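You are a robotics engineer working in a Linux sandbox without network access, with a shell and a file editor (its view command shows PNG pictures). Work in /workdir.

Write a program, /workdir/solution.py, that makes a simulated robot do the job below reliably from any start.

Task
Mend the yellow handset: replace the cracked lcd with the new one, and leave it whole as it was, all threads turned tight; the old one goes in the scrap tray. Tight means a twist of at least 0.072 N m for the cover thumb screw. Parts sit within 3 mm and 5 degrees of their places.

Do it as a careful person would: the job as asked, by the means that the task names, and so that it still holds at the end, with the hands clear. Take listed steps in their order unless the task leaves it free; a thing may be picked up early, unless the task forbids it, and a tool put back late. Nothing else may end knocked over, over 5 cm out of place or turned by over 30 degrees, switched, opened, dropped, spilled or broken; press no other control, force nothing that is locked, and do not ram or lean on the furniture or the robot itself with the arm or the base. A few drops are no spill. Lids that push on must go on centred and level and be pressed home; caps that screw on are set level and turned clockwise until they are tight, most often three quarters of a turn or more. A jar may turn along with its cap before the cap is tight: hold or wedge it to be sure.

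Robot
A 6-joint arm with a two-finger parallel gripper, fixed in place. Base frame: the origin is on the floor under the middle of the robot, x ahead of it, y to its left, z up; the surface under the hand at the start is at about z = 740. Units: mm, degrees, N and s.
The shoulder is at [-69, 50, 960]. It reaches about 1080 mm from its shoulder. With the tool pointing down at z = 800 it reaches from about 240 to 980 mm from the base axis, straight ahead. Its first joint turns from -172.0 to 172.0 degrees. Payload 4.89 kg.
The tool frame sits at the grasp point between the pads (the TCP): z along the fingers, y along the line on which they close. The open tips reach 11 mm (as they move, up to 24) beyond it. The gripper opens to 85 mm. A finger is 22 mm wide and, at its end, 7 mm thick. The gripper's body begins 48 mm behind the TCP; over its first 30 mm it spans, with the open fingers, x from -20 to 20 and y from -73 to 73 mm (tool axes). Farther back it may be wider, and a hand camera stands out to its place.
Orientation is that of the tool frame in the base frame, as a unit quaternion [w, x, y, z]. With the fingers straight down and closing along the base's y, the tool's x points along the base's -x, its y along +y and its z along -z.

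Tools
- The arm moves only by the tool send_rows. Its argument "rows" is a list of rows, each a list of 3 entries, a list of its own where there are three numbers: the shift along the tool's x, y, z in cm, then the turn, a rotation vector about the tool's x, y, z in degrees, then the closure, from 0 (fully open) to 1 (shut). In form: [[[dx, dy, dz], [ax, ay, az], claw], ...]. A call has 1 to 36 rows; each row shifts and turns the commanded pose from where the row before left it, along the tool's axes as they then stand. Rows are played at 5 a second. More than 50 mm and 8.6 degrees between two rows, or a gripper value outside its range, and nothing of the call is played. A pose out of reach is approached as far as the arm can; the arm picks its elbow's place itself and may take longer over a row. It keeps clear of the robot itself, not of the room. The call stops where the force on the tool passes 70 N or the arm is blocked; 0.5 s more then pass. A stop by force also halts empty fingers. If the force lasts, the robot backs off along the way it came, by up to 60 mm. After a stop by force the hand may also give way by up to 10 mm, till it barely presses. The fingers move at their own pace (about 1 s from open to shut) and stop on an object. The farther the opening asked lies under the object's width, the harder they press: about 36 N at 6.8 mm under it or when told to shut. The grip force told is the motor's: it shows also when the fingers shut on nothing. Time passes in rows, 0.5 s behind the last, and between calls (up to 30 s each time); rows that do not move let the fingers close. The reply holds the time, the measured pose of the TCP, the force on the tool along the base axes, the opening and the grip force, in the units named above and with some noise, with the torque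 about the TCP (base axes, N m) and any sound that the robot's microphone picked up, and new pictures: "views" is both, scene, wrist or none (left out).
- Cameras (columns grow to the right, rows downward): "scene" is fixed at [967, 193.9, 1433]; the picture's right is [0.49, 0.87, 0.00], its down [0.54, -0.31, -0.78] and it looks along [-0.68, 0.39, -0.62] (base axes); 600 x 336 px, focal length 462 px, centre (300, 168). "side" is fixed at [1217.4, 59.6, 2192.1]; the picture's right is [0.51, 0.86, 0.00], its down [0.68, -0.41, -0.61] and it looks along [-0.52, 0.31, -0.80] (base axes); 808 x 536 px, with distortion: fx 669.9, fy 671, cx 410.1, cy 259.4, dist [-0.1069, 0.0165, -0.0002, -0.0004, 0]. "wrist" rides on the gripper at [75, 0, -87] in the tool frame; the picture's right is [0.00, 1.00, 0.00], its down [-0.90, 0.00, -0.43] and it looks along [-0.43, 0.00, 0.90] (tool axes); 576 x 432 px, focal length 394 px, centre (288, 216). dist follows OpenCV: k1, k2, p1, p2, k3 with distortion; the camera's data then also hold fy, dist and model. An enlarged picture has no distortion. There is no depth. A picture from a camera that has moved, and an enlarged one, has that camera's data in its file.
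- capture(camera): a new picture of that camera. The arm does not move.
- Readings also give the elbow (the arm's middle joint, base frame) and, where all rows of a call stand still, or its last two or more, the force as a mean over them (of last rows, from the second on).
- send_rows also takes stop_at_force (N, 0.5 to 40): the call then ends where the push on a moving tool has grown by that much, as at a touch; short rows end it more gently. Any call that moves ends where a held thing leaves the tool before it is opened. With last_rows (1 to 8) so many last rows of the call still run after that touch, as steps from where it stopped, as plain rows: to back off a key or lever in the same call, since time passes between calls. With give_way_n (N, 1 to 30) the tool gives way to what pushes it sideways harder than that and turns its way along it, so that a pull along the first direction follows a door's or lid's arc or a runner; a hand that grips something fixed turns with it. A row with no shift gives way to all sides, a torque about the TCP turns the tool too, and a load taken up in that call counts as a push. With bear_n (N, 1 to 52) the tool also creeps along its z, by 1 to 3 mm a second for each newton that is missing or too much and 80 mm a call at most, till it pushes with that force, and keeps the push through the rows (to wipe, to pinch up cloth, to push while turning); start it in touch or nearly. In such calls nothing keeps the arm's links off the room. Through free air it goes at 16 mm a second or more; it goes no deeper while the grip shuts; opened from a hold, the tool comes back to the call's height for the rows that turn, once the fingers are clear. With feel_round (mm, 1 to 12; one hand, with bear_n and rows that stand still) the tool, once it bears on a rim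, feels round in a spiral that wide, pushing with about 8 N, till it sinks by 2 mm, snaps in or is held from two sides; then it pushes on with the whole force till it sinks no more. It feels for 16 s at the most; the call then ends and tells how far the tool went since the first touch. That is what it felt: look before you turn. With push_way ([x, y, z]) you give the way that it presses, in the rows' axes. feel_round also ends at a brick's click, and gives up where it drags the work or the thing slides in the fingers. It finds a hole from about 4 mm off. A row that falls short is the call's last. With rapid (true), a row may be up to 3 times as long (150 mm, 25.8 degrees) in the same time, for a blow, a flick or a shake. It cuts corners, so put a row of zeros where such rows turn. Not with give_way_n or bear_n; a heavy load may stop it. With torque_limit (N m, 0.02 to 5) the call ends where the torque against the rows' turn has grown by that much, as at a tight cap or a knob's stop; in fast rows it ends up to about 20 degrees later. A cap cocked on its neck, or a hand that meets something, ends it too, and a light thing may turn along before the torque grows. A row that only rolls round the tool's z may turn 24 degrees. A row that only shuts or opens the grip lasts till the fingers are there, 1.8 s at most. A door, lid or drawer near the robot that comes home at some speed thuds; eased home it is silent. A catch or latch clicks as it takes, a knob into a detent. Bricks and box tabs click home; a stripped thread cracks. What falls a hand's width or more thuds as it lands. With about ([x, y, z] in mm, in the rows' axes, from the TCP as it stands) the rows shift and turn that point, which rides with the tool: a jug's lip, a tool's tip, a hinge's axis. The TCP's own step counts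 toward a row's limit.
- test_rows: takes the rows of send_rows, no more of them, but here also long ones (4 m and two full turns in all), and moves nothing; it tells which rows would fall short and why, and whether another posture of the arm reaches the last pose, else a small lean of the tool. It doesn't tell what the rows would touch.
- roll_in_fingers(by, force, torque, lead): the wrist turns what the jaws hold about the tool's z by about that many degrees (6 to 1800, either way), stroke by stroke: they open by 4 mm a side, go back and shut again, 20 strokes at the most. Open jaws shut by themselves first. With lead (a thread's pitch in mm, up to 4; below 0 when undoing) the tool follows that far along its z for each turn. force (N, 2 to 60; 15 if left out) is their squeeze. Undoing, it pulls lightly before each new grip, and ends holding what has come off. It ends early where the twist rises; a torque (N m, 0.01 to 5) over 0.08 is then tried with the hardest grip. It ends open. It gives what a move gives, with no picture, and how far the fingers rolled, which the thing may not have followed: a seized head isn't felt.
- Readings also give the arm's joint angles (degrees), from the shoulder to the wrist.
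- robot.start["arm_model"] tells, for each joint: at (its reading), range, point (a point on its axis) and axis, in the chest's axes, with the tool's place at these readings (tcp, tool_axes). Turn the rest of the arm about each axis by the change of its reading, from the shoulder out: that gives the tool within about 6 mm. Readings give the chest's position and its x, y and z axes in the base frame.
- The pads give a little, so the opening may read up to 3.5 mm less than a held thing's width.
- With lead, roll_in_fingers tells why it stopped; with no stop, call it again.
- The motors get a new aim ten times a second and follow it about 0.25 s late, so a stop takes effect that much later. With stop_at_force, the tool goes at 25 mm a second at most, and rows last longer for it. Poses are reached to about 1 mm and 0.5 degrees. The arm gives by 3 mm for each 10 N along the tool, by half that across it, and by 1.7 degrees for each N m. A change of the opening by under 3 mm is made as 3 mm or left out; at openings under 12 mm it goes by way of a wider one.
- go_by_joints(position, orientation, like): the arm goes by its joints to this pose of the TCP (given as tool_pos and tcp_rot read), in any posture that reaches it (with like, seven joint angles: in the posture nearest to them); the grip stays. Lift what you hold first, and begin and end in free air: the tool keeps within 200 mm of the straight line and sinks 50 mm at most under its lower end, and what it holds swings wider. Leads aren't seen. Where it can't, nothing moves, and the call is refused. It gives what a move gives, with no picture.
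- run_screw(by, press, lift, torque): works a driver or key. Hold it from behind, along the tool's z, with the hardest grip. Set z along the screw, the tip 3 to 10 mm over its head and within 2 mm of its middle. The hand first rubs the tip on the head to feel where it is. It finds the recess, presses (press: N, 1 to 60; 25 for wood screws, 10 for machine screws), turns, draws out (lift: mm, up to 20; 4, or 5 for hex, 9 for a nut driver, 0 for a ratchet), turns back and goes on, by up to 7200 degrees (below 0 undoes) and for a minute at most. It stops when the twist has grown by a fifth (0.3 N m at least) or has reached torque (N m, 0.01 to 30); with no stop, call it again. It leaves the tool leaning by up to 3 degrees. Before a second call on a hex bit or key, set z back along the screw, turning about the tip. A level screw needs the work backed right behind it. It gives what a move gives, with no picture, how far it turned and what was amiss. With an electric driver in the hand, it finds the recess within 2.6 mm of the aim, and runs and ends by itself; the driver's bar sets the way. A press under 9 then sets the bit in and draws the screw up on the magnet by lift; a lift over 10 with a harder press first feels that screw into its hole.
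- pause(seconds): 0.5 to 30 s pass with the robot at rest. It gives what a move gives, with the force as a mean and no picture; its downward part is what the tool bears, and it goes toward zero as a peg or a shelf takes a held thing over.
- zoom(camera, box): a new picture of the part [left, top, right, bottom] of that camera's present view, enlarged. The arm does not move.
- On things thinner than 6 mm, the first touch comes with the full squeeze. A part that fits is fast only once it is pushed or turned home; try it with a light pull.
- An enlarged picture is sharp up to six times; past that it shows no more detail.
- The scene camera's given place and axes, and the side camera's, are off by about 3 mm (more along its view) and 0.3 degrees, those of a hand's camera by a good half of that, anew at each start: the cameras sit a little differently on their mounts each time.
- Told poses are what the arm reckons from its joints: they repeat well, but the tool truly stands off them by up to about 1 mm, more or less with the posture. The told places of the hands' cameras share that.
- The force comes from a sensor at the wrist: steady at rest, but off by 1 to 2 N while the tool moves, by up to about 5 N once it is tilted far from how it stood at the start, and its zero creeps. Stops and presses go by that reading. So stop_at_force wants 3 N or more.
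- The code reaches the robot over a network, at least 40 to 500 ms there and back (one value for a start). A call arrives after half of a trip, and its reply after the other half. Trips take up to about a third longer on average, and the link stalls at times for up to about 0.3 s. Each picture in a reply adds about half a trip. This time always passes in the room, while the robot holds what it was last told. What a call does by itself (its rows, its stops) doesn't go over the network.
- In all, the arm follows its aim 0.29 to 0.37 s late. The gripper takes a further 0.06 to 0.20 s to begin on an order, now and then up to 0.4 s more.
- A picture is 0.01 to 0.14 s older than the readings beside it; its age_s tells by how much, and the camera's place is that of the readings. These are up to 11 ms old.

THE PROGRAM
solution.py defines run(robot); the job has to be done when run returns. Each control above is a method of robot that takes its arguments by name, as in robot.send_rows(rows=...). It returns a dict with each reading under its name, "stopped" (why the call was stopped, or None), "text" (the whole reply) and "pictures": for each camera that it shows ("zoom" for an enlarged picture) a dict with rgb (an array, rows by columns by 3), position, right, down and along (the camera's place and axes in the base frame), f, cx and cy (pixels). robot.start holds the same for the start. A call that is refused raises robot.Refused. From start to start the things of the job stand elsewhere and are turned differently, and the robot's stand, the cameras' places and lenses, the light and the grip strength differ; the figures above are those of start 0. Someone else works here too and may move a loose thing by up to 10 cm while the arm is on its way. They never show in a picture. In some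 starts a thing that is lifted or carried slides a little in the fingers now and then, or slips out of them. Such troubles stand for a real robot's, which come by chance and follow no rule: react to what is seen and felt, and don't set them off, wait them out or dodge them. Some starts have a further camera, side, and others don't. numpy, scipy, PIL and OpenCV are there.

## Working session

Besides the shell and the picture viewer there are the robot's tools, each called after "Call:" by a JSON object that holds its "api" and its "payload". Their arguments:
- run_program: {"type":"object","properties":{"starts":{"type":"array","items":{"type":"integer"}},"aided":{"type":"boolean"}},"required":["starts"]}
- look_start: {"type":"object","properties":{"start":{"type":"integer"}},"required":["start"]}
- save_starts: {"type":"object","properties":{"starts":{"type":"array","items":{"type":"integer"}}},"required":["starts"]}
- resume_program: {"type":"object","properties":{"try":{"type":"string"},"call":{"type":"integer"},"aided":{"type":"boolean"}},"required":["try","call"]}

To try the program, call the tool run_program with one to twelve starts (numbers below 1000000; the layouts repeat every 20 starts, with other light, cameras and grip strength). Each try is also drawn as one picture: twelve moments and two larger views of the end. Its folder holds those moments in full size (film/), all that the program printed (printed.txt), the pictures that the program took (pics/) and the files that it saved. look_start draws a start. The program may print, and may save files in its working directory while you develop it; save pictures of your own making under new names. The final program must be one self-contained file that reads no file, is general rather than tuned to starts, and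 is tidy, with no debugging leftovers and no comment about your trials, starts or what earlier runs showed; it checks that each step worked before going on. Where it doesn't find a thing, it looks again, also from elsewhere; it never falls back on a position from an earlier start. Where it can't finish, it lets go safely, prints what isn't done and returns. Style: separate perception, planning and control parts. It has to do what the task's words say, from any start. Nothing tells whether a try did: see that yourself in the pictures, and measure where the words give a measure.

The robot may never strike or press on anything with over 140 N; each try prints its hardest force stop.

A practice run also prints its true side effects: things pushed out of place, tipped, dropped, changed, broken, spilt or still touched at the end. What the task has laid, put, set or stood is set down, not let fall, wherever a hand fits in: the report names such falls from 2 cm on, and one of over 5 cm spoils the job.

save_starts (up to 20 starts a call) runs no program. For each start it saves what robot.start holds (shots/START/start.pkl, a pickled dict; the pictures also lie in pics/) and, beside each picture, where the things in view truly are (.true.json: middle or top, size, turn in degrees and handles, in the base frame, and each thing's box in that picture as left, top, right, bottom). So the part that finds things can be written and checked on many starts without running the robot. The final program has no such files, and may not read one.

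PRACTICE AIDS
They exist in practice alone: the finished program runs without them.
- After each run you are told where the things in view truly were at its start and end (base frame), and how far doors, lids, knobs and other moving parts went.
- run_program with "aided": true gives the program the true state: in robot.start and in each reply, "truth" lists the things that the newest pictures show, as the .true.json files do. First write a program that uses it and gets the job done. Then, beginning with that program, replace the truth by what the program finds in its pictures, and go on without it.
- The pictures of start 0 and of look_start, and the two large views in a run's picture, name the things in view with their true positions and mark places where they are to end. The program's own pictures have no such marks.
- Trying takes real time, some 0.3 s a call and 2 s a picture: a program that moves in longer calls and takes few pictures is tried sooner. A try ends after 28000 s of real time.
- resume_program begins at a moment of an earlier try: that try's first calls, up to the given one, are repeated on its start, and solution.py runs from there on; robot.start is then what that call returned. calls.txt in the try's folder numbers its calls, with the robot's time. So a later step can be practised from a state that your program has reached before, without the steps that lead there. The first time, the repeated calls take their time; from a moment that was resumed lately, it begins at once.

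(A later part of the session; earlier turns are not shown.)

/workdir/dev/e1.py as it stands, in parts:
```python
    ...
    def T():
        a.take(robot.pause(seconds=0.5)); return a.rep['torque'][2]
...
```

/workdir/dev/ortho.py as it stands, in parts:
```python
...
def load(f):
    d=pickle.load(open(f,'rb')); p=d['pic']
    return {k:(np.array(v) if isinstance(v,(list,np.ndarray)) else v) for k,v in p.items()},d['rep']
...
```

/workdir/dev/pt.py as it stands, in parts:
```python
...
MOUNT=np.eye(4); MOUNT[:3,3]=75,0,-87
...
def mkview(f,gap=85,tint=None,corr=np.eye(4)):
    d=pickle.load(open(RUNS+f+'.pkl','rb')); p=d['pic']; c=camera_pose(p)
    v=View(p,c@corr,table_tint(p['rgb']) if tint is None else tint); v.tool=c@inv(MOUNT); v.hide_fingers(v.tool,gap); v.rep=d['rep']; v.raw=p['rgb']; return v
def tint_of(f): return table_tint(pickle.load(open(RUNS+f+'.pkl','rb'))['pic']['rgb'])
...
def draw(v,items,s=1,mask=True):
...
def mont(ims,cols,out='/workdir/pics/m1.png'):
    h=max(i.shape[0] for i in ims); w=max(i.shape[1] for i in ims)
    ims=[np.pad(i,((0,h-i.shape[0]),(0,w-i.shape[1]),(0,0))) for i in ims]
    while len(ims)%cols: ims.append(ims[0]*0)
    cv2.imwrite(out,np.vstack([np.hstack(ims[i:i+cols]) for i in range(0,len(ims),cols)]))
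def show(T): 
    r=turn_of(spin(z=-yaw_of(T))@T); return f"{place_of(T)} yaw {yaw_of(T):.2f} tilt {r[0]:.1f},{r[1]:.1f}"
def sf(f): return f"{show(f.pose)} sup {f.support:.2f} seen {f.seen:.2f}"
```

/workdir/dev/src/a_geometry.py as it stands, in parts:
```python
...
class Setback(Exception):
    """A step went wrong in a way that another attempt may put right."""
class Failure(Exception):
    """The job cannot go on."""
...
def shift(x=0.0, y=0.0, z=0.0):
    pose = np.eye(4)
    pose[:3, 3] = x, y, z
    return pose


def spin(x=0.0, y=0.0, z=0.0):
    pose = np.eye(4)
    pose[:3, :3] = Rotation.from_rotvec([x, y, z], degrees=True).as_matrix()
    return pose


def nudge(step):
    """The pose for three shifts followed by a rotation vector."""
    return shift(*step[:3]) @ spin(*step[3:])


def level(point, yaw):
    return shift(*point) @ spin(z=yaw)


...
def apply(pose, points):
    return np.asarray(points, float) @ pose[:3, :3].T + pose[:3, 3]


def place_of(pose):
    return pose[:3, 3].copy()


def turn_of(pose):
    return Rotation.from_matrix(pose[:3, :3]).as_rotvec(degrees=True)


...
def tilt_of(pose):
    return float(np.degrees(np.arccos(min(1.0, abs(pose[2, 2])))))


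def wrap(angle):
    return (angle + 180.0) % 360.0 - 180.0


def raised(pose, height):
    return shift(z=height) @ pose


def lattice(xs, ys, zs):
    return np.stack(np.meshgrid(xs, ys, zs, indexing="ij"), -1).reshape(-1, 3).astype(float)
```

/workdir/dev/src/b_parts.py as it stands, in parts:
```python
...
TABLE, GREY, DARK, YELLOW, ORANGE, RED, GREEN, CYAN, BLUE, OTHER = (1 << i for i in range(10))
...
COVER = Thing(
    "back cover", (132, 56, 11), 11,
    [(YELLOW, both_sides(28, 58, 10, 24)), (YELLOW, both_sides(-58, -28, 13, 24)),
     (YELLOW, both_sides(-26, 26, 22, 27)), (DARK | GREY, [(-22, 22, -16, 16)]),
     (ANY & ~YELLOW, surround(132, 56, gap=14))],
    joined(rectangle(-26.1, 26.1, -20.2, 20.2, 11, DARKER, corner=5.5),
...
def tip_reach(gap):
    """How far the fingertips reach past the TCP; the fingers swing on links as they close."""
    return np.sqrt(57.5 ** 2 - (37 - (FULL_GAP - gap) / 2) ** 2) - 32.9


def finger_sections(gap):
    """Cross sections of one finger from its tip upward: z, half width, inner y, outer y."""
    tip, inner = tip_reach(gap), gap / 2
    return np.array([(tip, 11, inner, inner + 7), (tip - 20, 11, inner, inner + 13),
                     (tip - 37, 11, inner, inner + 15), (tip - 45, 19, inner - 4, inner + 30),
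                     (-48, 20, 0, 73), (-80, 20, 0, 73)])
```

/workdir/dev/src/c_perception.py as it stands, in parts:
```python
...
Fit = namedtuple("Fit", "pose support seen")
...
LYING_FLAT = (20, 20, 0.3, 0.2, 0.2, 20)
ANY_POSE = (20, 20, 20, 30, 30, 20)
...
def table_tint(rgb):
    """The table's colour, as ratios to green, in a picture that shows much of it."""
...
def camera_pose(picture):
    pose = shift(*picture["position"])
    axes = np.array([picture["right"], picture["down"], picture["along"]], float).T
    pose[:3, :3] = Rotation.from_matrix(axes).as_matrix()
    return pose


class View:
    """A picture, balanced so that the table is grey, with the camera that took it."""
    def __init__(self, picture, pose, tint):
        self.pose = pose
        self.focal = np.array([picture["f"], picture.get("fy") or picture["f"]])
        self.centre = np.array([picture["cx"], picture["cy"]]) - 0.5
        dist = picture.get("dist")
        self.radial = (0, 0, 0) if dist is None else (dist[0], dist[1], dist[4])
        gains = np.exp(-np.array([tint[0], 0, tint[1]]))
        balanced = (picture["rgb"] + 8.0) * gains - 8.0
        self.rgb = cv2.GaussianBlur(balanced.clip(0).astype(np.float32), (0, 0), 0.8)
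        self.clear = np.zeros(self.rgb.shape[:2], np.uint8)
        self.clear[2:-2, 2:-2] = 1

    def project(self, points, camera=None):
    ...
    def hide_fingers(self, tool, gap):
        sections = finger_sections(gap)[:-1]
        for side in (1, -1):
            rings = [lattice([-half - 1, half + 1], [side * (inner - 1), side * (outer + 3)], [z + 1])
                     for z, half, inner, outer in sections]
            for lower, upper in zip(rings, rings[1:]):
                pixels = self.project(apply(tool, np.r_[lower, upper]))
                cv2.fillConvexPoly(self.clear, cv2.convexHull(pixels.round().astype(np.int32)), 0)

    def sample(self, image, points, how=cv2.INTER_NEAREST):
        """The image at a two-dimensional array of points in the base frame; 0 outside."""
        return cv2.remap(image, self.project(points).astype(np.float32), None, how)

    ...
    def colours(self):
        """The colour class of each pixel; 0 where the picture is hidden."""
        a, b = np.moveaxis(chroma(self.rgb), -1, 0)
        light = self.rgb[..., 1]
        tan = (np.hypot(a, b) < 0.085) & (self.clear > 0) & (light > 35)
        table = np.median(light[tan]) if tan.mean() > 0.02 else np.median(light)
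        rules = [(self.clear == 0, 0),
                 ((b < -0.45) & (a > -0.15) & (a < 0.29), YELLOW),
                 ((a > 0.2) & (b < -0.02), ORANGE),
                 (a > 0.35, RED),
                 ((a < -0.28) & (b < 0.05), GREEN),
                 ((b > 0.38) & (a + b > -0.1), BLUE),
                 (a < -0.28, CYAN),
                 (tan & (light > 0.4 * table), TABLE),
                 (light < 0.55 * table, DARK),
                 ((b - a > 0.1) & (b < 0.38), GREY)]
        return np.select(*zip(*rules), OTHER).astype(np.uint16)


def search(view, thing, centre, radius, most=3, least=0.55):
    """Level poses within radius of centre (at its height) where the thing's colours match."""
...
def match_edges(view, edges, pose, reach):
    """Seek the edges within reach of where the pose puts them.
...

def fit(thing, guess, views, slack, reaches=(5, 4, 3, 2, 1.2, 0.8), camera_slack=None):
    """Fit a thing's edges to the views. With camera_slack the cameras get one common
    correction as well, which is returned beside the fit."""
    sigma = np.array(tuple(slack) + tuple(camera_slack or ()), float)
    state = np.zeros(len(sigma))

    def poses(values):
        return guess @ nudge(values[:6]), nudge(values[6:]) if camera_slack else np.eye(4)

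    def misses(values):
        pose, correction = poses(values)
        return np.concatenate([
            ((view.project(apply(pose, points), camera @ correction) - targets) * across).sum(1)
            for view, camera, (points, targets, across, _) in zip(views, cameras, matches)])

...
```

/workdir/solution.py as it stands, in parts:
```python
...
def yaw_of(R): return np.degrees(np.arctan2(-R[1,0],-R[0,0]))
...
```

View /workdir/pics/m1.png

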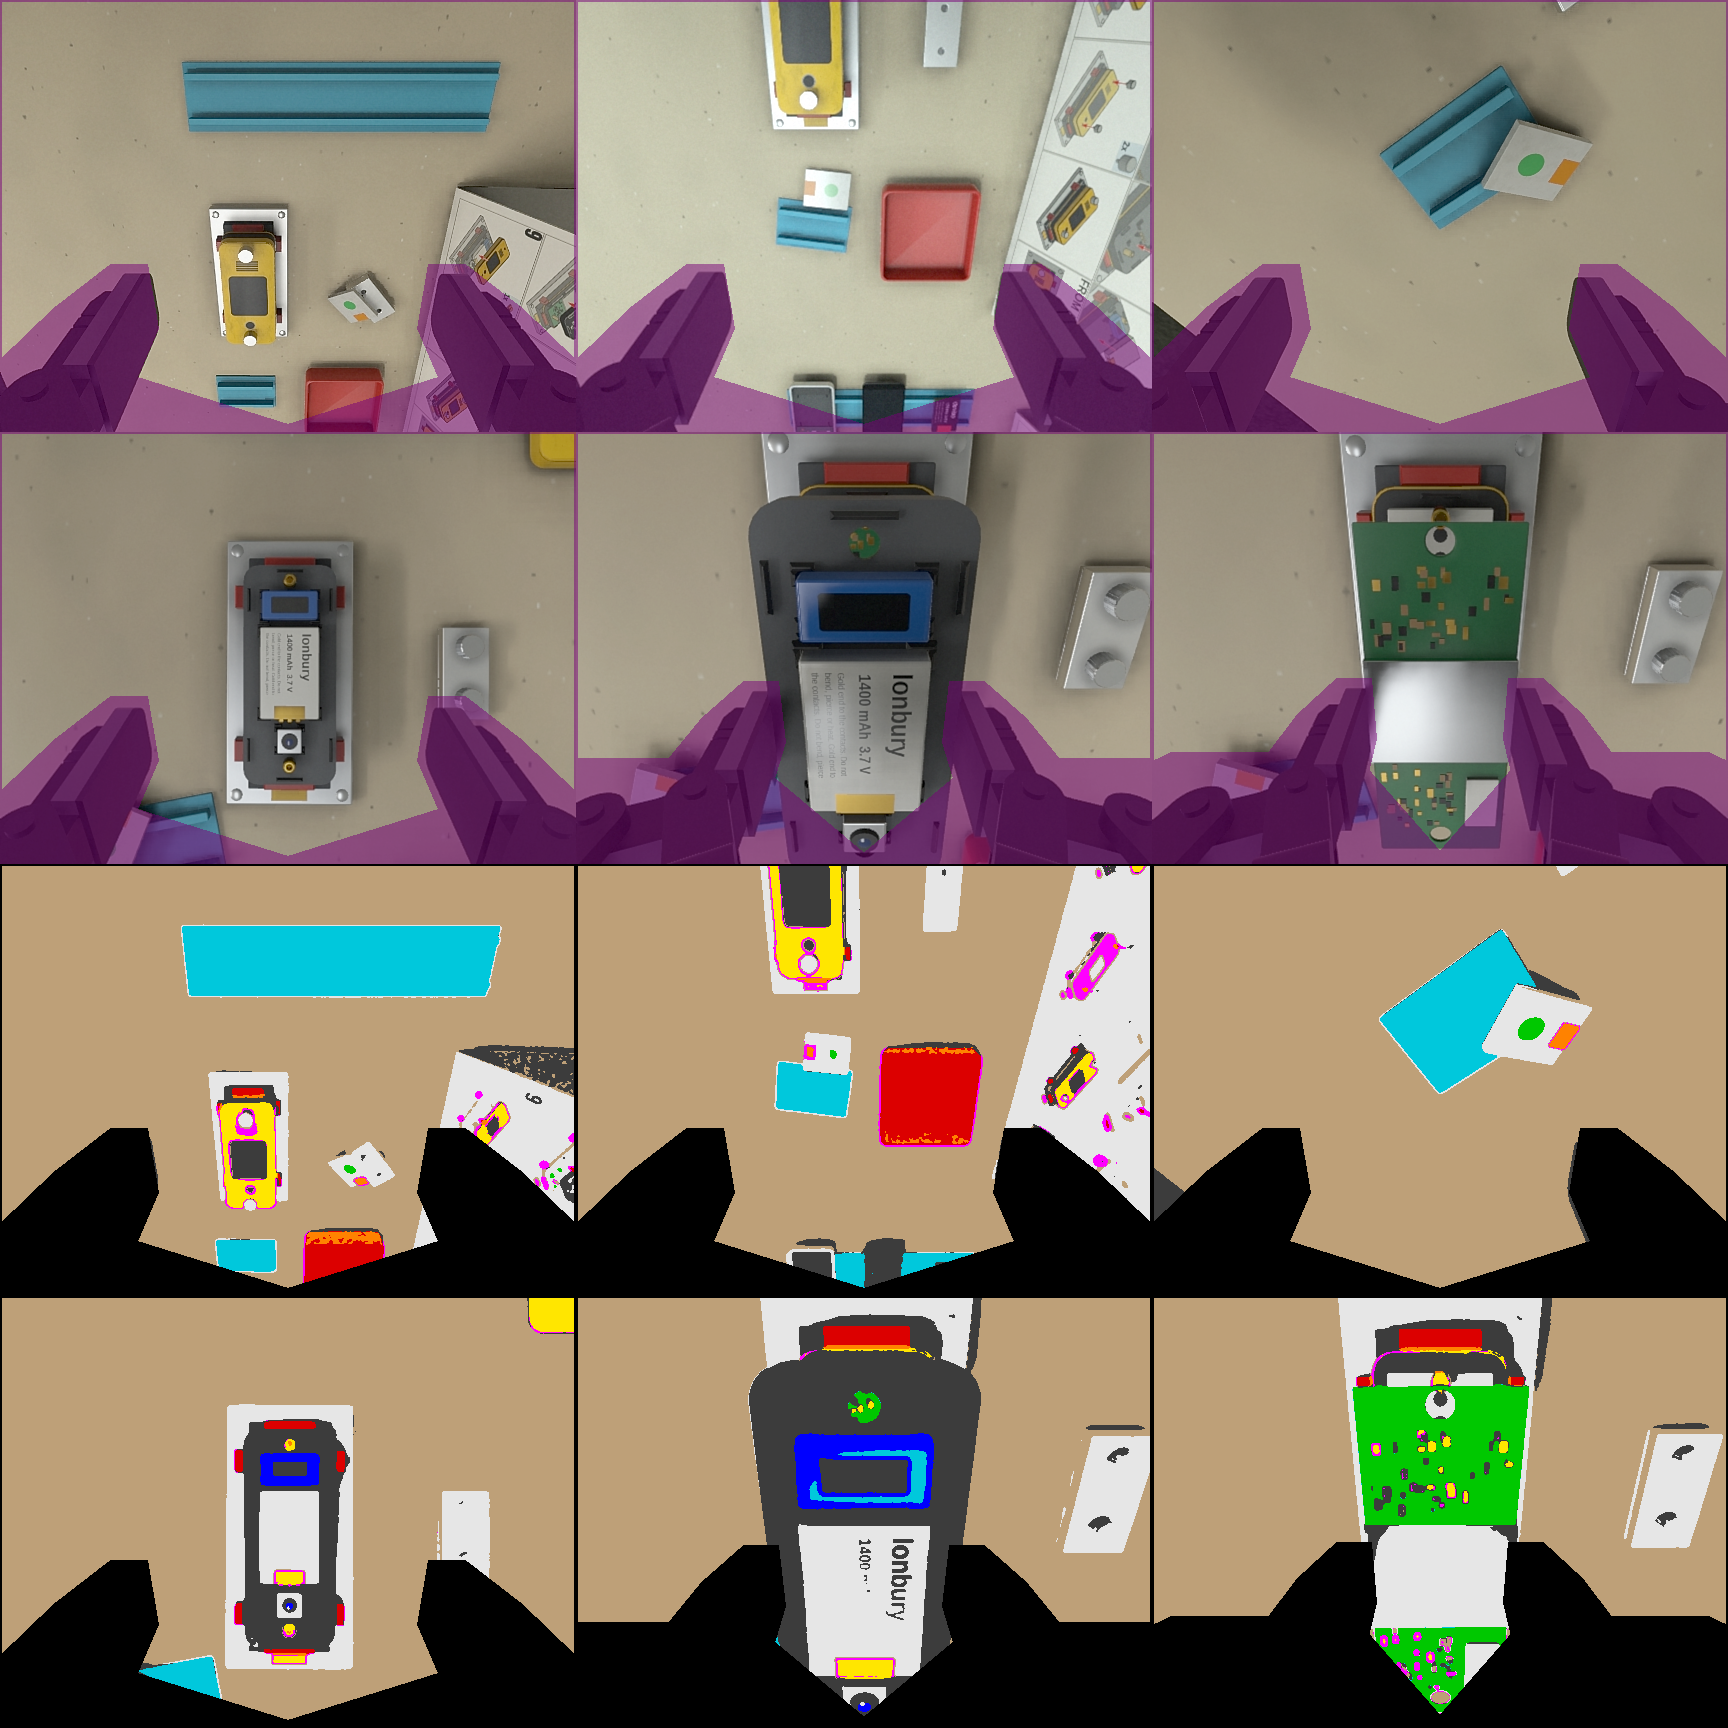

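```bash
cd /workdir && python - <<'E'
import re
p='dev/src/b_parts.py'; s=open(p).read()
s=s.replace("""(tip - 45, 19, inner - 4, inner + 30),
                     (-48, 20, 0, 73), (-80, 20, 0, 73)])""","""(tip - 45, 17, inner, inner + 28),
                     (-48, 20, inner - 6, 73)])""")
open(p,'w').write(s)
p='dev/src/c_perception.py'; s=open(p).read()
s=s.replace("finger_sections(gap)[:-1]","finger_sections(gap)").replace("side * (inner - 1)","side * (inner - 1.5)")
s=s.replace("""((b < -0.45) & (a > -0.15) & (a < 0.29), YELLOW),
                 ((a > 0.2) & (b < -0.02), ORANGE),
                 (a > 0.35, RED),
                 ((a < -0.28) & (b < 0.05), GREEN),""","""((a > 0.55) | ((a > 0.3) & (b > 0.05)), RED),
                 ((b < -0.3) & (a > -0.15) & (a < 0.27) & (a < -0.4 * b), YELLOW),
                 ((a > 0.1) & (b < 0.05), ORANGE),
                 ((a < -0.18) & (b < 0.07), GREEN),""")
open(p,'w').write(s)
E
cat > dev/t2.py <<'E'
exec(open('/workdir/dev/pt.py').read())
ims=[]
for s in (2,3,5,6,13,17):
    t=tint_of(f'015_start{s}/x_v0'); V=lambda n,c=np.eye(4):mkview(f'015_start{s}/x_{n}',85,t,c)
    v0=V('v0'); T={x['name']:x for x in v0.rep['truth']}; h=T['handset back cover']
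    t0=time.time(); c=search(v0,COVER,(h['centre'][0]+40,h['centre'][1]-30,772),120); t1=time.time()
    fs=[fit(COVER,c[0]@spin(z=a),[v0],LYING_FLAT) for a in (0,180)]; 
    print(s,h['centre'],h['yaw'],len(c),f'{t1-t0:.2f}s',sf(fs[0]),'|',sf(fs[1]))
    f=max(fs,key=lambda f:f.support)
    vs=[V('c0'),V('c1')]
    t0=time.time(); g,corr=fit(COVER,f.pose,vs,(10,10,0.3,.05,.05,10),camera_slack=(1.5,1.5,2,.2,.2,.2)); 
    print('   cal',sf(g),place_of(corr),turn_of(corr),f'{time.time()-t0:.2f}s', 'true mount', place_of(MOUNT@corr))
    for n in ('v0','v1','c0','c1'):
        print('      ',n,sf(fit(COVER,g.pose,[V(n,corr)],ANY_POSE)))
    pickle.dump(corr,open(f'/tmp/corr{s}.pkl','wb'))
    if s in(5,13,17): ims+=[draw(v,[(COVER,g.pose)]) for v in vs]
mont(ims,3)
E
python dev/t2.py
```

```text
2 [440.0, 555.0, 778.0] 0.0 3 0.30s [439.9  551.82 771.99] yaw -0.15 tilt 0.0,-0.1 sup 0.76 seen 0.73 | [439.89 551.83 772.01] yaw 179.83 tilt -0.0,0.1 sup 0.63 seen 0.73
   cal [439.15 552.11 772.01] yaw -0.15 tilt 0.0,-0.1 sup 0.61 seen 0.80 [-0.39 -0.78  0.28] [-0.08 -0.    0.01] 0.07s true mount [ 75.58  -0.39 -86.41]
       v0 [440.96 551.17 770.44] yaw -0.00 tilt 0.2,-0.7 sup 0.73 seen 0.73
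       v1 [438.08 553.13 776.33] yaw 0.47 tilt 4.7,-2.0 sup 0.89 seen 0.50
       c0 [438.98 552.11 772.24] yaw -0.16 tilt -0.0,0.1 sup 0.99 seen 0.75
       c1 [439.04 552.85 771.68] yaw -1.41 tilt 3.3,-0.4 sup 0.32 seen 0.85
3 [103.0, 753.0, 778.0] -45.0 3 0.28s [105.46 749.63 771.93] yaw -44.94 tilt -0.0,-0.1 sup 0.63 seen 0.93 | [105.31 749.9  771.85] yaw 135.38 tilt 0.0,-0.0 sup 0.54 seen 0.93
   cal [106.12 750.36 771.97] yaw -45.00 tilt -0.0,-0.2 sup 0.78 seen 0.79 [0.07 2.2  3.89] [0.07 0.13 0.06] 0.08s true mount [ 71.35   0.07 -84.43]
       v0 [111.17 746.65 764.93] yaw -45.06 tilt 0.3,-1.3 sup 0.81 seen 0.93
       v1 [108.14 751.66 777.56] yaw -43.35 tilt 12.3,-6.3 sup 0.94 seen 0.40
       c0 [106.28 750.36 771.64] yaw -45.19 tilt -0.1,-0.6 sup 0.94 seen 0.73
       c1 [106.58 749.73 772.25] yaw -44.61 tilt -0.9,1.2 sup 0.58 seen 0.66
5 [440.0, 505.0, 778.0] 0.0 1 0.27s [439.   504.98 771.99] yaw -0.82 tilt -0.0,0.0 sup 0.52 seen 0.73 | [438.83 504.91 771.99] yaw 179.15 tilt 0.1,0.0 sup 0.42 seen 0.73
   cal [441.22 505.24 771.9 ] yaw -0.09 tilt -0.0,0.0 sup 0.94 seen 0.93 [ 0.38 -0.2  -4.71] [-0.16  0.02  0.  ] 0.08s true mount [ 77.2    0.38 -91.17]
       v0 [446.51 503.74 766.39] yaw 0.07 tilt 0.4,-1.2 sup 0.82 seen 0.73
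       v1 [440.3  506.62 777.88] yaw 0.97 tilt 7.2,-2.9 sup 0.90 seen 0.51
       c0 [441.42 505.21 772.05] yaw -0.14 tilt -0.2,-0.7 sup 0.97 seen 0.93
       c1 [441.12 505.24 771.88] yaw -0.08 tilt -0.0,-0.7 sup 0.97 seen 0.93
6 [490.0, 555.0, 778.0] 0.0 2 0.32s [487.37 553.74 771.88] yaw -0.18 tilt 0.0,0.1 sup 0.67 seen 0.73 | [487.37 553.62 771.92] yaw 179.62 tilt -0.0,-0.0 sup 0.53 seen 0.73
   cal [487.19 554.67 771.89] yaw 0.16 tilt 0.0,0.1 sup 0.78 seen 0.41 [ 0.82 -0.96 -0.54] [-0.11  0.05  0.  ] 0.11s true mount [ 76.1    0.82 -87.08]
       v0 [490.72 554.21 767.6 ] yaw 0.33 tilt 0.4,-0.9 sup 0.72 seen 0.73
       v1 [485.42 555.46 777.99] yaw 0.85 tilt 6.6,-1.6 sup 0.92 seen 0.49
       c0 [487.4  554.67 771.46] yaw 0.15 tilt 0.0,0.3 sup 0.96 seen 0.36
       c1 [487.28 554.87 772.39] yaw 0.20 tilt 1.6,-0.1 sup 0.63 seen 0.45
13 [440.0, 505.0, 778.0] 0.0 2 0.39s [439.49 506.69 771.94] yaw -0.29 tilt 0.0,-0.0 sup 0.66 seen 0.73 | [439.44 506.62 771.9 ] yaw 179.53 tilt -0.0,-0.0 sup 0.51 seen 0.73
   cal [438.55 505.6  771.94] yaw -0.05 tilt 0.0,-0.0 sup 0.94 seen 0.93 [-0.78  0.42  0.4 ] [-0.12 -0.05 -0.01] 0.08s true mount [ 74.44  -0.78 -86.82]
       v0 [444.4  504.77 767.79] yaw 0.09 tilt -0.1,-1.2 sup 0.75 seen 0.73
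       v1 [438.86 507.37 777.37] yaw 0.72 tilt 7.6,-2.3 sup 0.88 seen 0.50
       c0 [438.73 505.57 772.08] yaw -0.09 tilt -0.1,-0.8 sup 0.96 seen 1.00
       c1 [438.64 505.62 772.16] yaw -0.06 tilt 0.2,-0.3 sup 0.97 seen 0.93
17 [390.0, 555.0, 778.0] 0.0 2 0.24s [389.96 556.78 772.  ] yaw -0.12 tilt 0.0,-0.1 sup 0.70 seen 0.73 | [389.95 556.77 772.01] yaw 179.88 tilt -0.0,0.1 sup 0.60 seen 0.73
   cal [390.03 554.29 772.  ] yaw -0.14 tilt 0.0,-0.1 sup 0.95 seen 0.93 [-1.9  -0.41 -0.01] [-0.18 -0.12 -0.01] 0.10s true mount [ 75.37  -1.9  -86.84]
       v0 [392.4  553.67 770.7 ] yaw 0.12 tilt 0.2,-1.1 sup 0.73 seen 0.73
       v1 [390.1  555.32 775.13] yaw 0.57 tilt 4.5,-2.5 sup 0.93 seen 0.50
       c0 [390.14 554.25 772.27] yaw -0.18 tilt -0.2,-0.6 sup 0.98 seen 0.93
       c1 [390.01 554.32 772.01] yaw -0.12 tilt 0.2,-0.5 sup 0.97 seen 0.93
```

```bash
cd /workdir && python - <<'E'
p='dev/src/c_perception.py'; s=open(p).read()
i=s.index('def fit(thing')
s=s[:i]+'''def least_misses(misses, state, sigma, noise):
    """Robust Gauss-Newton steps on misses(state), with a prior of width sigma about zero."""
    for _ in range(4):
        miss = misses(state)
        slopes = np.array([misses(state + 0.01 * unit) - miss for unit in np.eye(len(state))]).T / 0.01
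        weights = (noise * (1 + (miss / noise) ** 2)) ** -2
        normal = slopes.T @ (slopes * weights[:, None]) + np.diag(sigma ** -2)
        state = state - np.linalg.solve(normal, slopes.T @ (weights * miss) + state / sigma ** 2)
    return state


def edge_misses(views, matches, pose, correction=np.eye(4)):
    return np.concatenate([
        ((view.project(apply(pose, points), view.pose @ correction) - targets) * across).sum(1)
        for view, (points, targets, across, _) in zip(views, matches)])


def fit(thing, guess, views, slack, reaches=(5, 4, 3, 2, 1.2, 0.8)):
    """Fit a thing's edges to the views. The support is the share of the edges in sight that
    were found where they belong; seen is the share of all its edges that were in sight."""
    state = np.zeros(6)
    for reach in reaches:
        matches = [match_edges(view, thing.edges, guess @ nudge(state), reach) for view in views]
        state = least_misses(lambda step: edge_misses(views, matches, guess @ nudge(step)),
                             state, np.array(slack, float), 0.4 * reach)
    pose = guess @ nudge(state)
    in_sight = sum(match[3] for match in matches)
    agreeing = (np.abs(edge_misses(views, matches, pose)) < 0.5).sum()
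    return Fit(pose, agreeing / max(in_sight, 1), in_sight / len(views) / len(thing.edges.points))


def calibrate(thing, poses, views):
    """From a level thing's poses as each view saw it, find its true pose and the correction
    of the hand camera's told place that makes the views agree."""
    matches = [match_edges(view, thing.edges, pose, 0.8) for view, pose in zip(views, poses)]
    sigma = np.array([20, 20, 0.1, 0.03, 0.03, 20, 2, 2, 3, 0.2, 0.2, 0.2])
    state = np.zeros(12)
    for noise in (10, 3, 1, 0.3):
        state = least_misses(
            lambda step: edge_misses(views, matches, poses[0] @ nudge(step[:6]), nudge(step[6:])),
            state, sigma, noise)
    return poses[0] @ nudge(state[:6]), nudge(state[6:])


'''
open(p,'w').write(s)
E
cat >> dev/pt.py <<'E'
def resid(th,pairs,verbose=True):
    # mean signed miss per straight/round edge group: positive = found edge lies outside the model's
    E=th.edges; keys=[]
    for p,n in zip(E.points,E.normals):
        keys.append((round(float(n[0])),round(float(n[1])),round(float(p@n),1),float(p[2])) if max(abs(n))>0.9999 else ('circ',int(np.sign(n[0]))*(abs(n[0])>.7),int(np.sign(n[1]))*(abs(n[1])>.7),round(p[0]/20)))
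    out={}
    for v,T in pairs:
        pts,tg,ac,_=match_edges(v,E,T,0.8); m=-((v.project(apply(T,pts))-tg)*ac).sum(1); d={}
        for p,mm in zip(pts,m):
            k=keys[int(np.argmin(np.abs(E.points-p).sum(1)))]; d.setdefault(k,[]).append(mm)
        for k in dict.fromkeys(keys): out.setdefault(k,[]).append(np.median(d[k]) if len(d.get(k,[]))>=3 else np.nan)
    for k,v in out.items():
        if not np.all(np.isnan(v)): print('  ',k,np.array(v))
E
cat > dev/t2.py <<'E'
exec(open('/workdir/dev/pt.py').read())
pairs=[]
for s in (2,3,5,6,13,17):
    t=tint_of(f'015_start{s}/x_v0'); V=lambda n,c=np.eye(4):mkview(f'015_start{s}/x_{n}',85,t,c)
    v0=V('v0'); T={x['name']:x for x in v0.rep['truth']}; h=T['handset back cover']; H=level((*h['centre'][:2],772),h['yaw'])
    vs=[V('c0'),V('c1')]; fs=[fit(COVER,H,[v],(20,20,3,.2,.2,20)) for v in vs]
    fs[0]=fs[0]._replace(pose=fs[0].pose)
    ps=[f.pose for f in fs]
    matches=None
    g,corr=calibrate(COVER,ps,vs) if False else (None,None)
    import builtins
    m=[match_edges(v,COVER.edges,p,0.8) for v,p in zip(vs,ps)]
    sigma=np.array([20, 20, 0.1, 0.03, 0.03, 20, 2, 2, 3, 0.2, 0.2, 0.2]); st=np.zeros(12)
    for n in (10,3,1,.3): st=least_misses(lambda x:edge_misses(vs,m,H@nudge(x[:6]),nudge(x[6:])),st,sigma,n)
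    g,corr=H@nudge(st[:6]),nudge(st[6:])
    print(s,h['centre'],[round(f.support,2) for f in fs],'cal',show(g),place_of(corr),turn_of(corr))
    for n in ('v0','c0','c1'):
        print('      ',n,sf(fit(COVER,g,[V(n,corr)],ANY_POSE)))
    pickle.dump(corr,open(f'/tmp/corr{s}.pkl','wb'))
    pairs+=[(V(n,corr),g) for n in ('c0','c1')]
resid(COVER,pairs)
E
python dev/t2.py
```

```text
2 [440.0, 555.0, 778.0] [np.float64(0.99), np.float64(0.97)] cal [439.17 556.06 772.  ] yaw -0.11 tilt 0.0,-0.0 [ 3.09 -1.07  0.44] [-0.17  0.12  0.02]
       v0 [441.31 555.6  770.49] yaw 0.02 tilt 0.3,-0.7 sup 0.74 seen 0.73
       c0 [439.06 556.07 772.18] yaw -0.11 tilt 0.1,0.1 sup 0.99 seen 0.75
       c1 [439.23 556.06 772.13] yaw -0.11 tilt 0.0,-0.7 sup 0.97 seen 0.84
3 [103.0, 753.0, 778.0] [np.float64(0.92), np.float64(0.97)] cal [103.28 753.27 772.  ] yaw -44.96 tilt -0.0,-0.0 [ 0.4  -1.31  2.01] [0.07 0.18 0.08]
       v0 [108.35 749.63 765.19] yaw -45.06 tilt 0.0,-1.3 sup 0.81 seen 0.93
       c0 [103.51 753.21 771.66] yaw -45.24 tilt 0.1,-0.8 sup 0.96 seen 0.73
       c1 [103.29 753.23 772.12] yaw -45.00 tilt -0.0,-0.3 sup 0.97 seen 0.85
5 [440.0, 505.0, 778.0] [np.float64(0.97), np.float64(0.97)] cal [441.21 505.24 772.  ] yaw -0.10 tilt 0.0,-0.0 [ 0.41 -0.54 -4.82] [-0.26  0.02 -0.  ]
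       v0 [446.68 503.73 766.95] yaw 0.07 tilt 0.4,-1.3 sup 0.83 seen 0.73
       c0 [441.4  505.24 772.13] yaw -0.12 tilt 0.0,-0.8 sup 0.97 seen 0.93
       c1 [441.14 505.24 772.  ] yaw -0.08 tilt -0.0,-0.6 sup 0.97 seen 0.93
6 [490.0, 555.0, 778.0] [np.float64(0.96), np.float64(0.96)] cal [489.88 554.66 772.  ] yaw 0.15 tilt 0.0,0.0 [0.87 0.94 0.46] [-0.24  0.03  0.  ]
       v0 [493.6  554.13 768.2 ] yaw 0.29 tilt 0.1,-0.9 sup 0.74 seen 0.73
       c0 [489.98 554.65 771.76] yaw 0.13 tilt 0.0,0.1 sup 0.96 seen 0.36
       c1 [489.96 554.69 772.4 ] yaw 0.14 tilt 0.4,-0.3 sup 0.96 seen 0.41
13 [440.0, 505.0, 778.0] [np.float64(0.95), np.float64(0.97)] cal [438.55 505.6  772.  ] yaw -0.05 tilt 0.0,-0.0 [-0.83  0.4   0.39] [-0.14 -0.04 -0.01]
       v0 [444.51 504.87 767.83] yaw 0.16 tilt 0.1,-1.2 sup 0.71 seen 0.73
       c0 [438.75 505.6  772.05] yaw -0.07 tilt 0.0,-0.8 sup 0.97 seen 1.00
       c1 [438.63 505.62 772.2 ] yaw -0.05 tilt 0.2,-0.3 sup 0.97 seen 0.93
17 [390.0, 555.0, 778.0] [np.float64(0.98), np.float64(0.97)] cal [390.04 554.29 772.  ] yaw -0.13 tilt 0.0,-0.0 [-2.07 -0.68  0.02] [-0.25 -0.07 -0.  ]
       v0 [392.52 553.87 771.01] yaw 0.10 tilt 0.2,-1.1 sup 0.74 seen 0.73
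       c0 [390.16 554.26 772.2 ] yaw -0.16 tilt -0.1,-0.7 sup 0.98 seen 0.93
       c1 [390.01 554.31 771.99] yaw -0.11 tilt 0.2,-0.4 sup 0.97 seen 0.93
   (0, 1, 20.2, 11.0) [ 0.07  0.06  0.05  0.06  0.05 -0.03  0.06  0.03  0.   -0.03  0.08  0.02]
   (1, 0, 26.1, 11.0) [-0.03 -0.18 -0.42 -0.24 -0.04 -0.36   nan   nan -0.14 -0.17 -0.08 -0.22]
   (0, -1, 20.2, 11.0) [ 0.23  0.15 -0.03 -0.04  0.17  0.08  0.14  0.16  0.12  0.09  0.19  0.16]
   (-1, 0, 26.1, 11.0) [ 0.05  0.02  0.05 -0.07  0.06  0.04  0.05  0.1   0.05 -0.04  0.08  0.08]
   (0, 1, 28.0, 11.0) [ 0.02  0.01 -0.03  0.   -0.01  0.02 -0.03  0.05 -0.03  0.04  0.02 -0.01]
   (1, 0, 66.0, 11.0) [ nan  nan 0.45  nan 0.87  nan  nan  nan 0.82  nan 0.8   nan]
   (0, -1, 28.0, 11.0) [-0.   -0.01   nan  0.04 -0.05 -0.02 -0.05  0.04 -0.09  0.   -0.   -0.04]
   (-1, 0, 66.0, 11.0) [  nan -0.38   nan   nan   nan -0.41   nan  0.     nan -0.27   nan -0.35]
   ('circ', np.int64(1), np.int64(0), 2) [ nan  nan 0.3  0.34 0.57 0.15  nan  nan 0.54 0.33 0.43 0.17]
   ('circ', np.int64(0), np.int64(1), 2) [0.09 0.22 0.43 0.41 0.26 0.26  nan  nan 0.31 0.29 0.24 0.25]
   ('circ', np.int64(-1), np.int64(0), 2) [-0.05  0.    0.15 -0.01 -0.14  0.13   nan   nan -0.07 -0.02 -0.08  0.05]
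   ('circ', np.int64(0), np.int64(-1), 2) [0.07 0.14 0.14 0.14 0.23 0.25  nan  nan 0.2  0.21 0.21 0.19]
   (1, 0, -32.8, 11.0) [ 0.18  0.13  0.01  0.    0.06  0.02  0.03  0.12  0.06 -0.06  0.16  0.14]
   (-1, 0, 44.9, 11.0) [ 0.01 -0.02 -0.05 -0.    0.   -0.08 -0.04 -0.01 -0.04 -0.01  0.   -0.04]
```

```bash
cd /workdir/dev/src && python - <<'E'
p='c_perception.py'; s=open(p).read()
i=s.index('def calibrate(')
s=s[:i]+'''def calibrate(thing, guess, poses, views):
    """From a level thing's poses as each view saw it, find its true pose and the correction
    of the hand camera's told place that makes the views agree. The guess gives its height."""
    matches = [match_edges(view, thing.edges, pose, 0.8) for view, pose in zip(views, poses)]
    sigma = np.array([20, 20, 0.05, 0.03, 0.03, 20, 2, 2, 3, 0.2, 0.2, 0.2])
    state = np.zeros(12)
    for noise in (10, 3, 1, 0.3):
        state = least_misses(
            lambda step: edge_misses(views, matches, guess @ nudge(step[:6]), nudge(step[6:])),
            state, sigma, noise)
    return guess @ nudge(state[:6]), nudge(state[6:])


def merit(found):
    return found.support * min(1.0, found.seen / 0.35)


def best_fit(thing, guesses, views, slack):
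    """The best of the fits from several guesses, or None if none of them is convincing."""
    if thing is COVER:
        guesses = [guess @ spin(z=turn) for guess in guesses for turn in (0, 180)]
    found = max((fit(thing, guess, views, slack) for guess in guesses), key=merit, default=None)
    return found if found is not None and merit(found) > 0.6 else None


def offset(thing, pose, other):
    """How far the thing's corners lie apart in two poses, at most: sideways and in height."""
    apart = apply(pose, thing.corners) - apply(other, thing.corners)
    return np.hypot(apart[:, 0], apart[:, 1]).max(), np.abs(apart[:, 2]).max()


class Cameras:
    """Takes pictures and turns them into views."""

    def __init__(self, robot, arm):
        self.robot, self.arm = robot, arm
        pictures = robot.start["pictures"]
        self.fixed = [name for name in pictures if name != "wrist"]
        self.tints = {}
        self.mount = inv(arm.tool) @ camera_pose(pictures["wrist"])
        self.correction = np.eye(4)

    def view(self, camera="wrist"):
        picture = self.robot.capture(camera=camera)["pictures"][camera]
        told = camera_pose(picture)
        tint = self.tints[camera] if camera in self.tints else table_tint(picture["rgb"])
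        if camera != "wrist":
            return View(picture, told, tint)
        view = View(picture, told @ self.correction, tint)
        view.hide_fingers(told @ inv(self.mount), self.arm.gap)
        return view

    def keep_tint(self, view):
        """Balance all later hand pictures like this one, which shows plenty of table."""
        self.tints["wrist"] = view.tint

    def tool_of(self, view):
        return view.pose @ inv(self.mount @ self.correction)


'''
s=s.replace("""        self.pose = pose
        self.focal""","""        self.pose, self.tint = pose, tint
        self.focal""")
open(p,'w').write(s)
E
cat > d_planning.py <<'E'
# ======================================================================================
# Planning
# ======================================================================================

HEADROOM = 8.0      # between what is carried and what it passes over
HOVER = 30.0        # from where the hand makes its last approach

Grip = namedtuple("Grip", "tool width opening")     # the tool's pose in the thing's frame


class Kinematics:
    """Tells which poses the arm reaches in its present posture, and with which joint angles."""

    def __init__(self, start, tool):
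        model = start["arm_model"]
        chest = np.array(start["chest axes"], float)
        self.points = np.array(model["point"]) @ chest + start["chest position"]
        self.axes = np.array(model["axis"]) @ chest
        self.home, self.tool = np.array(model["at"], float), tool
        margins = np.array([3, 3, -1, 8, 3, 3, 5])
        self.low, self.high = np.array(model["range"], float).T + [margins, -margins]

    def bearing(self, tool):
        x, y, _ = place_of(tool) - self.points[0]
        return np.degrees(np.arctan2(y, x))

    def forward(self, joints):
        """The tool's pose, and the points and axes of the joints."""
        motion, points, axes = np.eye(4), [], []
        for point, axis, angle in zip(self.points, self.axes, joints - self.home):
            points.append(apply(motion, point))
            axes.append(motion[:3, :3] @ axis)
            motion = motion @ shift(*point) @ spin(*(axis * angle)) @ shift(*-point)
        return motion @ self.tool, np.array(points), np.array(axes)

    def solve(self, tool):
        lever = 300.0
        joints = self.home.copy()
        swing = wrap(self.bearing(tool) - self.bearing(self.tool))
        joints[[0, 6]] += swing, swing - yaw_of(tool) + yaw_of(self.tool)
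        for _ in range(20):
            pose, points, axes = self.forward(joints)
            error = np.r_[place_of(tool) - place_of(pose), lever * np.radians(turn_of(tool @ inv(pose)))]
            if np.linalg.norm(error) < 0.5:
                joints[6] = wrap(joints[6])
                return joints if np.all((joints > self.low) & (joints < self.high)) else None
            slopes = np.c_[np.cross(axes, place_of(pose) - points), lever * axes].T
            step = np.degrees(slopes.T @ np.linalg.solve(slopes @ slopes.T + 25 * np.eye(6), error))
            joints += step / max(1.0, np.abs(step).max() / 20)
        return None

    def reaches(self, *tools):
        return all(self.solve(tool) is not None for tool in tools)

    def with_roll(self, point, roll):
        """The tool straight down at a point, with its last joint at the given angle."""
        for yaw in (0, 180):
            joints = self.solve(level(point, yaw) @ DOWN)
            if joints is not None:
                return level(point, yaw + joints[6] - roll) @ DOWN
        raise Failure("a place that has to be worked at is out of reach")


def hand_points(*gaps):
    """Points that fill the fingers at these gaps and cover the underside of the hand."""
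    points = [lattice([-20, 0, 20], np.linspace(-73, 73, 15), [-48])]
    for gap in gaps:
        sections = finger_sections(gap)
        for height in (0, 3, 6, 10, 15, 20, 26, 32, 38, 45, 52):
            z = sections[0, 0] - height
            half, inner, outer = (np.interp(-z, -sections[:, 0], column) for column in sections.T[1:])
            ys = np.linspace(inner, outer, 3)
            points.append(lattice(np.linspace(-half, half, 7), np.r_[ys, -ys], [z]))
    return np.concatenate(points)


def usual_grip(thing, turn, along=0.0):
    width = thing.size[1]
    tool = shift(along, 0, thing.bite + tip_reach(width)) @ spin(z=turn) @ DOWN
    return Grip(tool, width, width + 11)


def grip_choices(thing, to_seat):
    """Ways to take a flat thing by two opposite sides, each with a cost. Those to_seat leave
    the fingers room in the handset."""
    length, width, height = thing.size
    turns = (0, 180) if to_seat or length > 70 else (0, 90, 180, 270)
    alongs = (0, -4, 4) if to_seat else (0, -4, 4, -8, 8, -13, 13, -18, 18)
    pitches = (0,) if to_seat else (0, -10, 10, -20, 20, -30, 30)
    bites = {thing.bite} | {b for b in (-4, -2, 0.7, 1.5, 2.5) if b > thing.bite or not to_seat}
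    pad = lattice(np.arange(-10.5, 11), [0], np.arange(0.25, 16, 0.5))
    for turn, along, pitch, bite in itertools.product(turns, alongs, pitches, bites):
        across, side = (width, length) if turn % 180 == 0 else (length, width)
        tips = shift(along, 0, bite) @ spin(y=pitch)
        x, _, z = apply(tips, pad).T
        contact = 0.5 * np.sum((np.abs(x) < side / 2) & (z > 0) & (z < min(height, 11)))
        if contact < 40:
            continue
        cost = 0.3 * abs(along) + 0.2 * abs(pitch) + 0.3 * abs(bite - thing.bite) \
            + 0.15 * max(0, 90 - contact) + (2 if turn % 180 else 0)
        tool = spin(z=turn) @ tips @ shift(z=tip_reach(across)) @ DOWN
        yield cost, Grip(tool, across, across + 11)
        yield cost + 3, Grip(tool, across, across + 6)


class Bench:
    """What is known of the workplace, and the plans that follow from it."""

    CELL = 4.0
    XS, YS = np.arange(-400, 401, CELL), np.arange(-320, 121, CELL)

    def __init__(self, kinematics, handset):
        self.kinematics, self.handset = kinematics, handset
        self.poses = {thing: self.seat(thing) for thing in (COVER, CHASSIS, BOARD, OLD_LCD)}
        self.screws = {post: self.handset @ shift(post, 0, COVER_TOP) for post in POSTS}
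        self.cells = apply(handset, lattice(self.XS, self.YS, [0])).reshape(len(self.XS), -1, 3)
        self.bare = np.zeros(self.cells.shape[:2], bool)

    @property
    def table(self):
        return self.handset[2, 3]

    def seat(self, thing):
        return self.handset @ shift(*thing.seat)

    def in_seat(self, thing, pose, sideways=1.6, height=1.6):
        apart = offset(thing, pose, self.seat(thing))
        return apart[0] < sideways and apart[1] < height

    def note_bare_table(self, view):
        self.bare |= view.sample(view.colours, self.cells) == TABLE

    def note_obstacle(self, pose, radius):
        self.bare &= np.linalg.norm(self.cells[..., :2] - pose[:2, 3], axis=-1) > radius

    def solids(self, without=None):
        """All known obstacles, as frames with a box in each."""
        found = [(self.handset, box) for box in JIG_BOXES]
        found += [(self.handset, (x - 3.5, x + 3.5, -3.5, 3.5, 0, POST_TOP)) for x in POSTS]
        found += [(pose, (-7.5, 7.5, -7.5, 7.5, 0, SCREW_HEAD_HEIGHT)) for pose in self.screws.values()]
        return found + [(pose, box) for thing, pose in self.poses.items() if thing is not without
                        for box in thing.solids]

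    def room(self, points, without=None):
        """How much room the points have to the sides; negative if they run into something."""
        if points[:, 2].min() < self.table + 0.3:
            return -1.0
        least = np.inf
        for frame, box in self.solids(without):
            local = apply(inv(frame), points)
            low, high = np.array(box[::2]), np.array(box[1::2])
            outside = np.maximum(low - local, local - high)[local[:, 2] < high[2] + 0.5]
            least = min(least, outside[:, :2].max(1).min(initial=np.inf))
        return least

    def ceiling(self, start, end, radius, without=None):
        """The height of the tallest thing near the straight way between two poses."""
        way = np.linspace(place_of(start), place_of(end), 25)
        top = self.table + 15
        for frame, box in self.solids(without):
            local = apply(inv(frame), way)[:, :2]
            if np.maximum(box[0:4:2] - local, local - box[1:4:2]).max(1).min() < radius:
                top = max(top, apply(frame, lattice(box[:2], box[2:4], box[4:]))[:, 2].max())
        return top

    def plan_grip(self, thing, pose, yaw, to_seat=False):
        """The best grip on a thing for a hand that now has this yaw, or None."""
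        def effort(grip):
            tool = pose @ grip.tool
            return 0.1 * tilt_of(tool) + 0.005 * abs(wrap(yaw_of(tool) - yaw))

        def feasible(grip):
            tool = pose @ grip.tool
            needed = [tool, tool @ shift(z=-HOVER)] + [self.seat(thing) @ grip.tool] * to_seat
            return tilt_of(tool) < 38 and self.kinematics.reaches(*needed)

        if self.in_seat(thing, pose, 3.0, 3.5):
            choices = [(0, usual_grip(thing, turn)) for turn in (0, 180)]
        else:
            choices, hands = [], {}
            for cost, grip in grip_choices(thing, to_seat):
                gaps = grip.width, grip.opening
                if gaps not in hands:
                    hands[gaps] = hand_points(*gaps)
                room = self.room(apply(pose @ grip.tool, hands[gaps]), without=thing)
                if room > 1.0:
                    choices.append((cost + 2 * max(0.0, 4 - room), grip))
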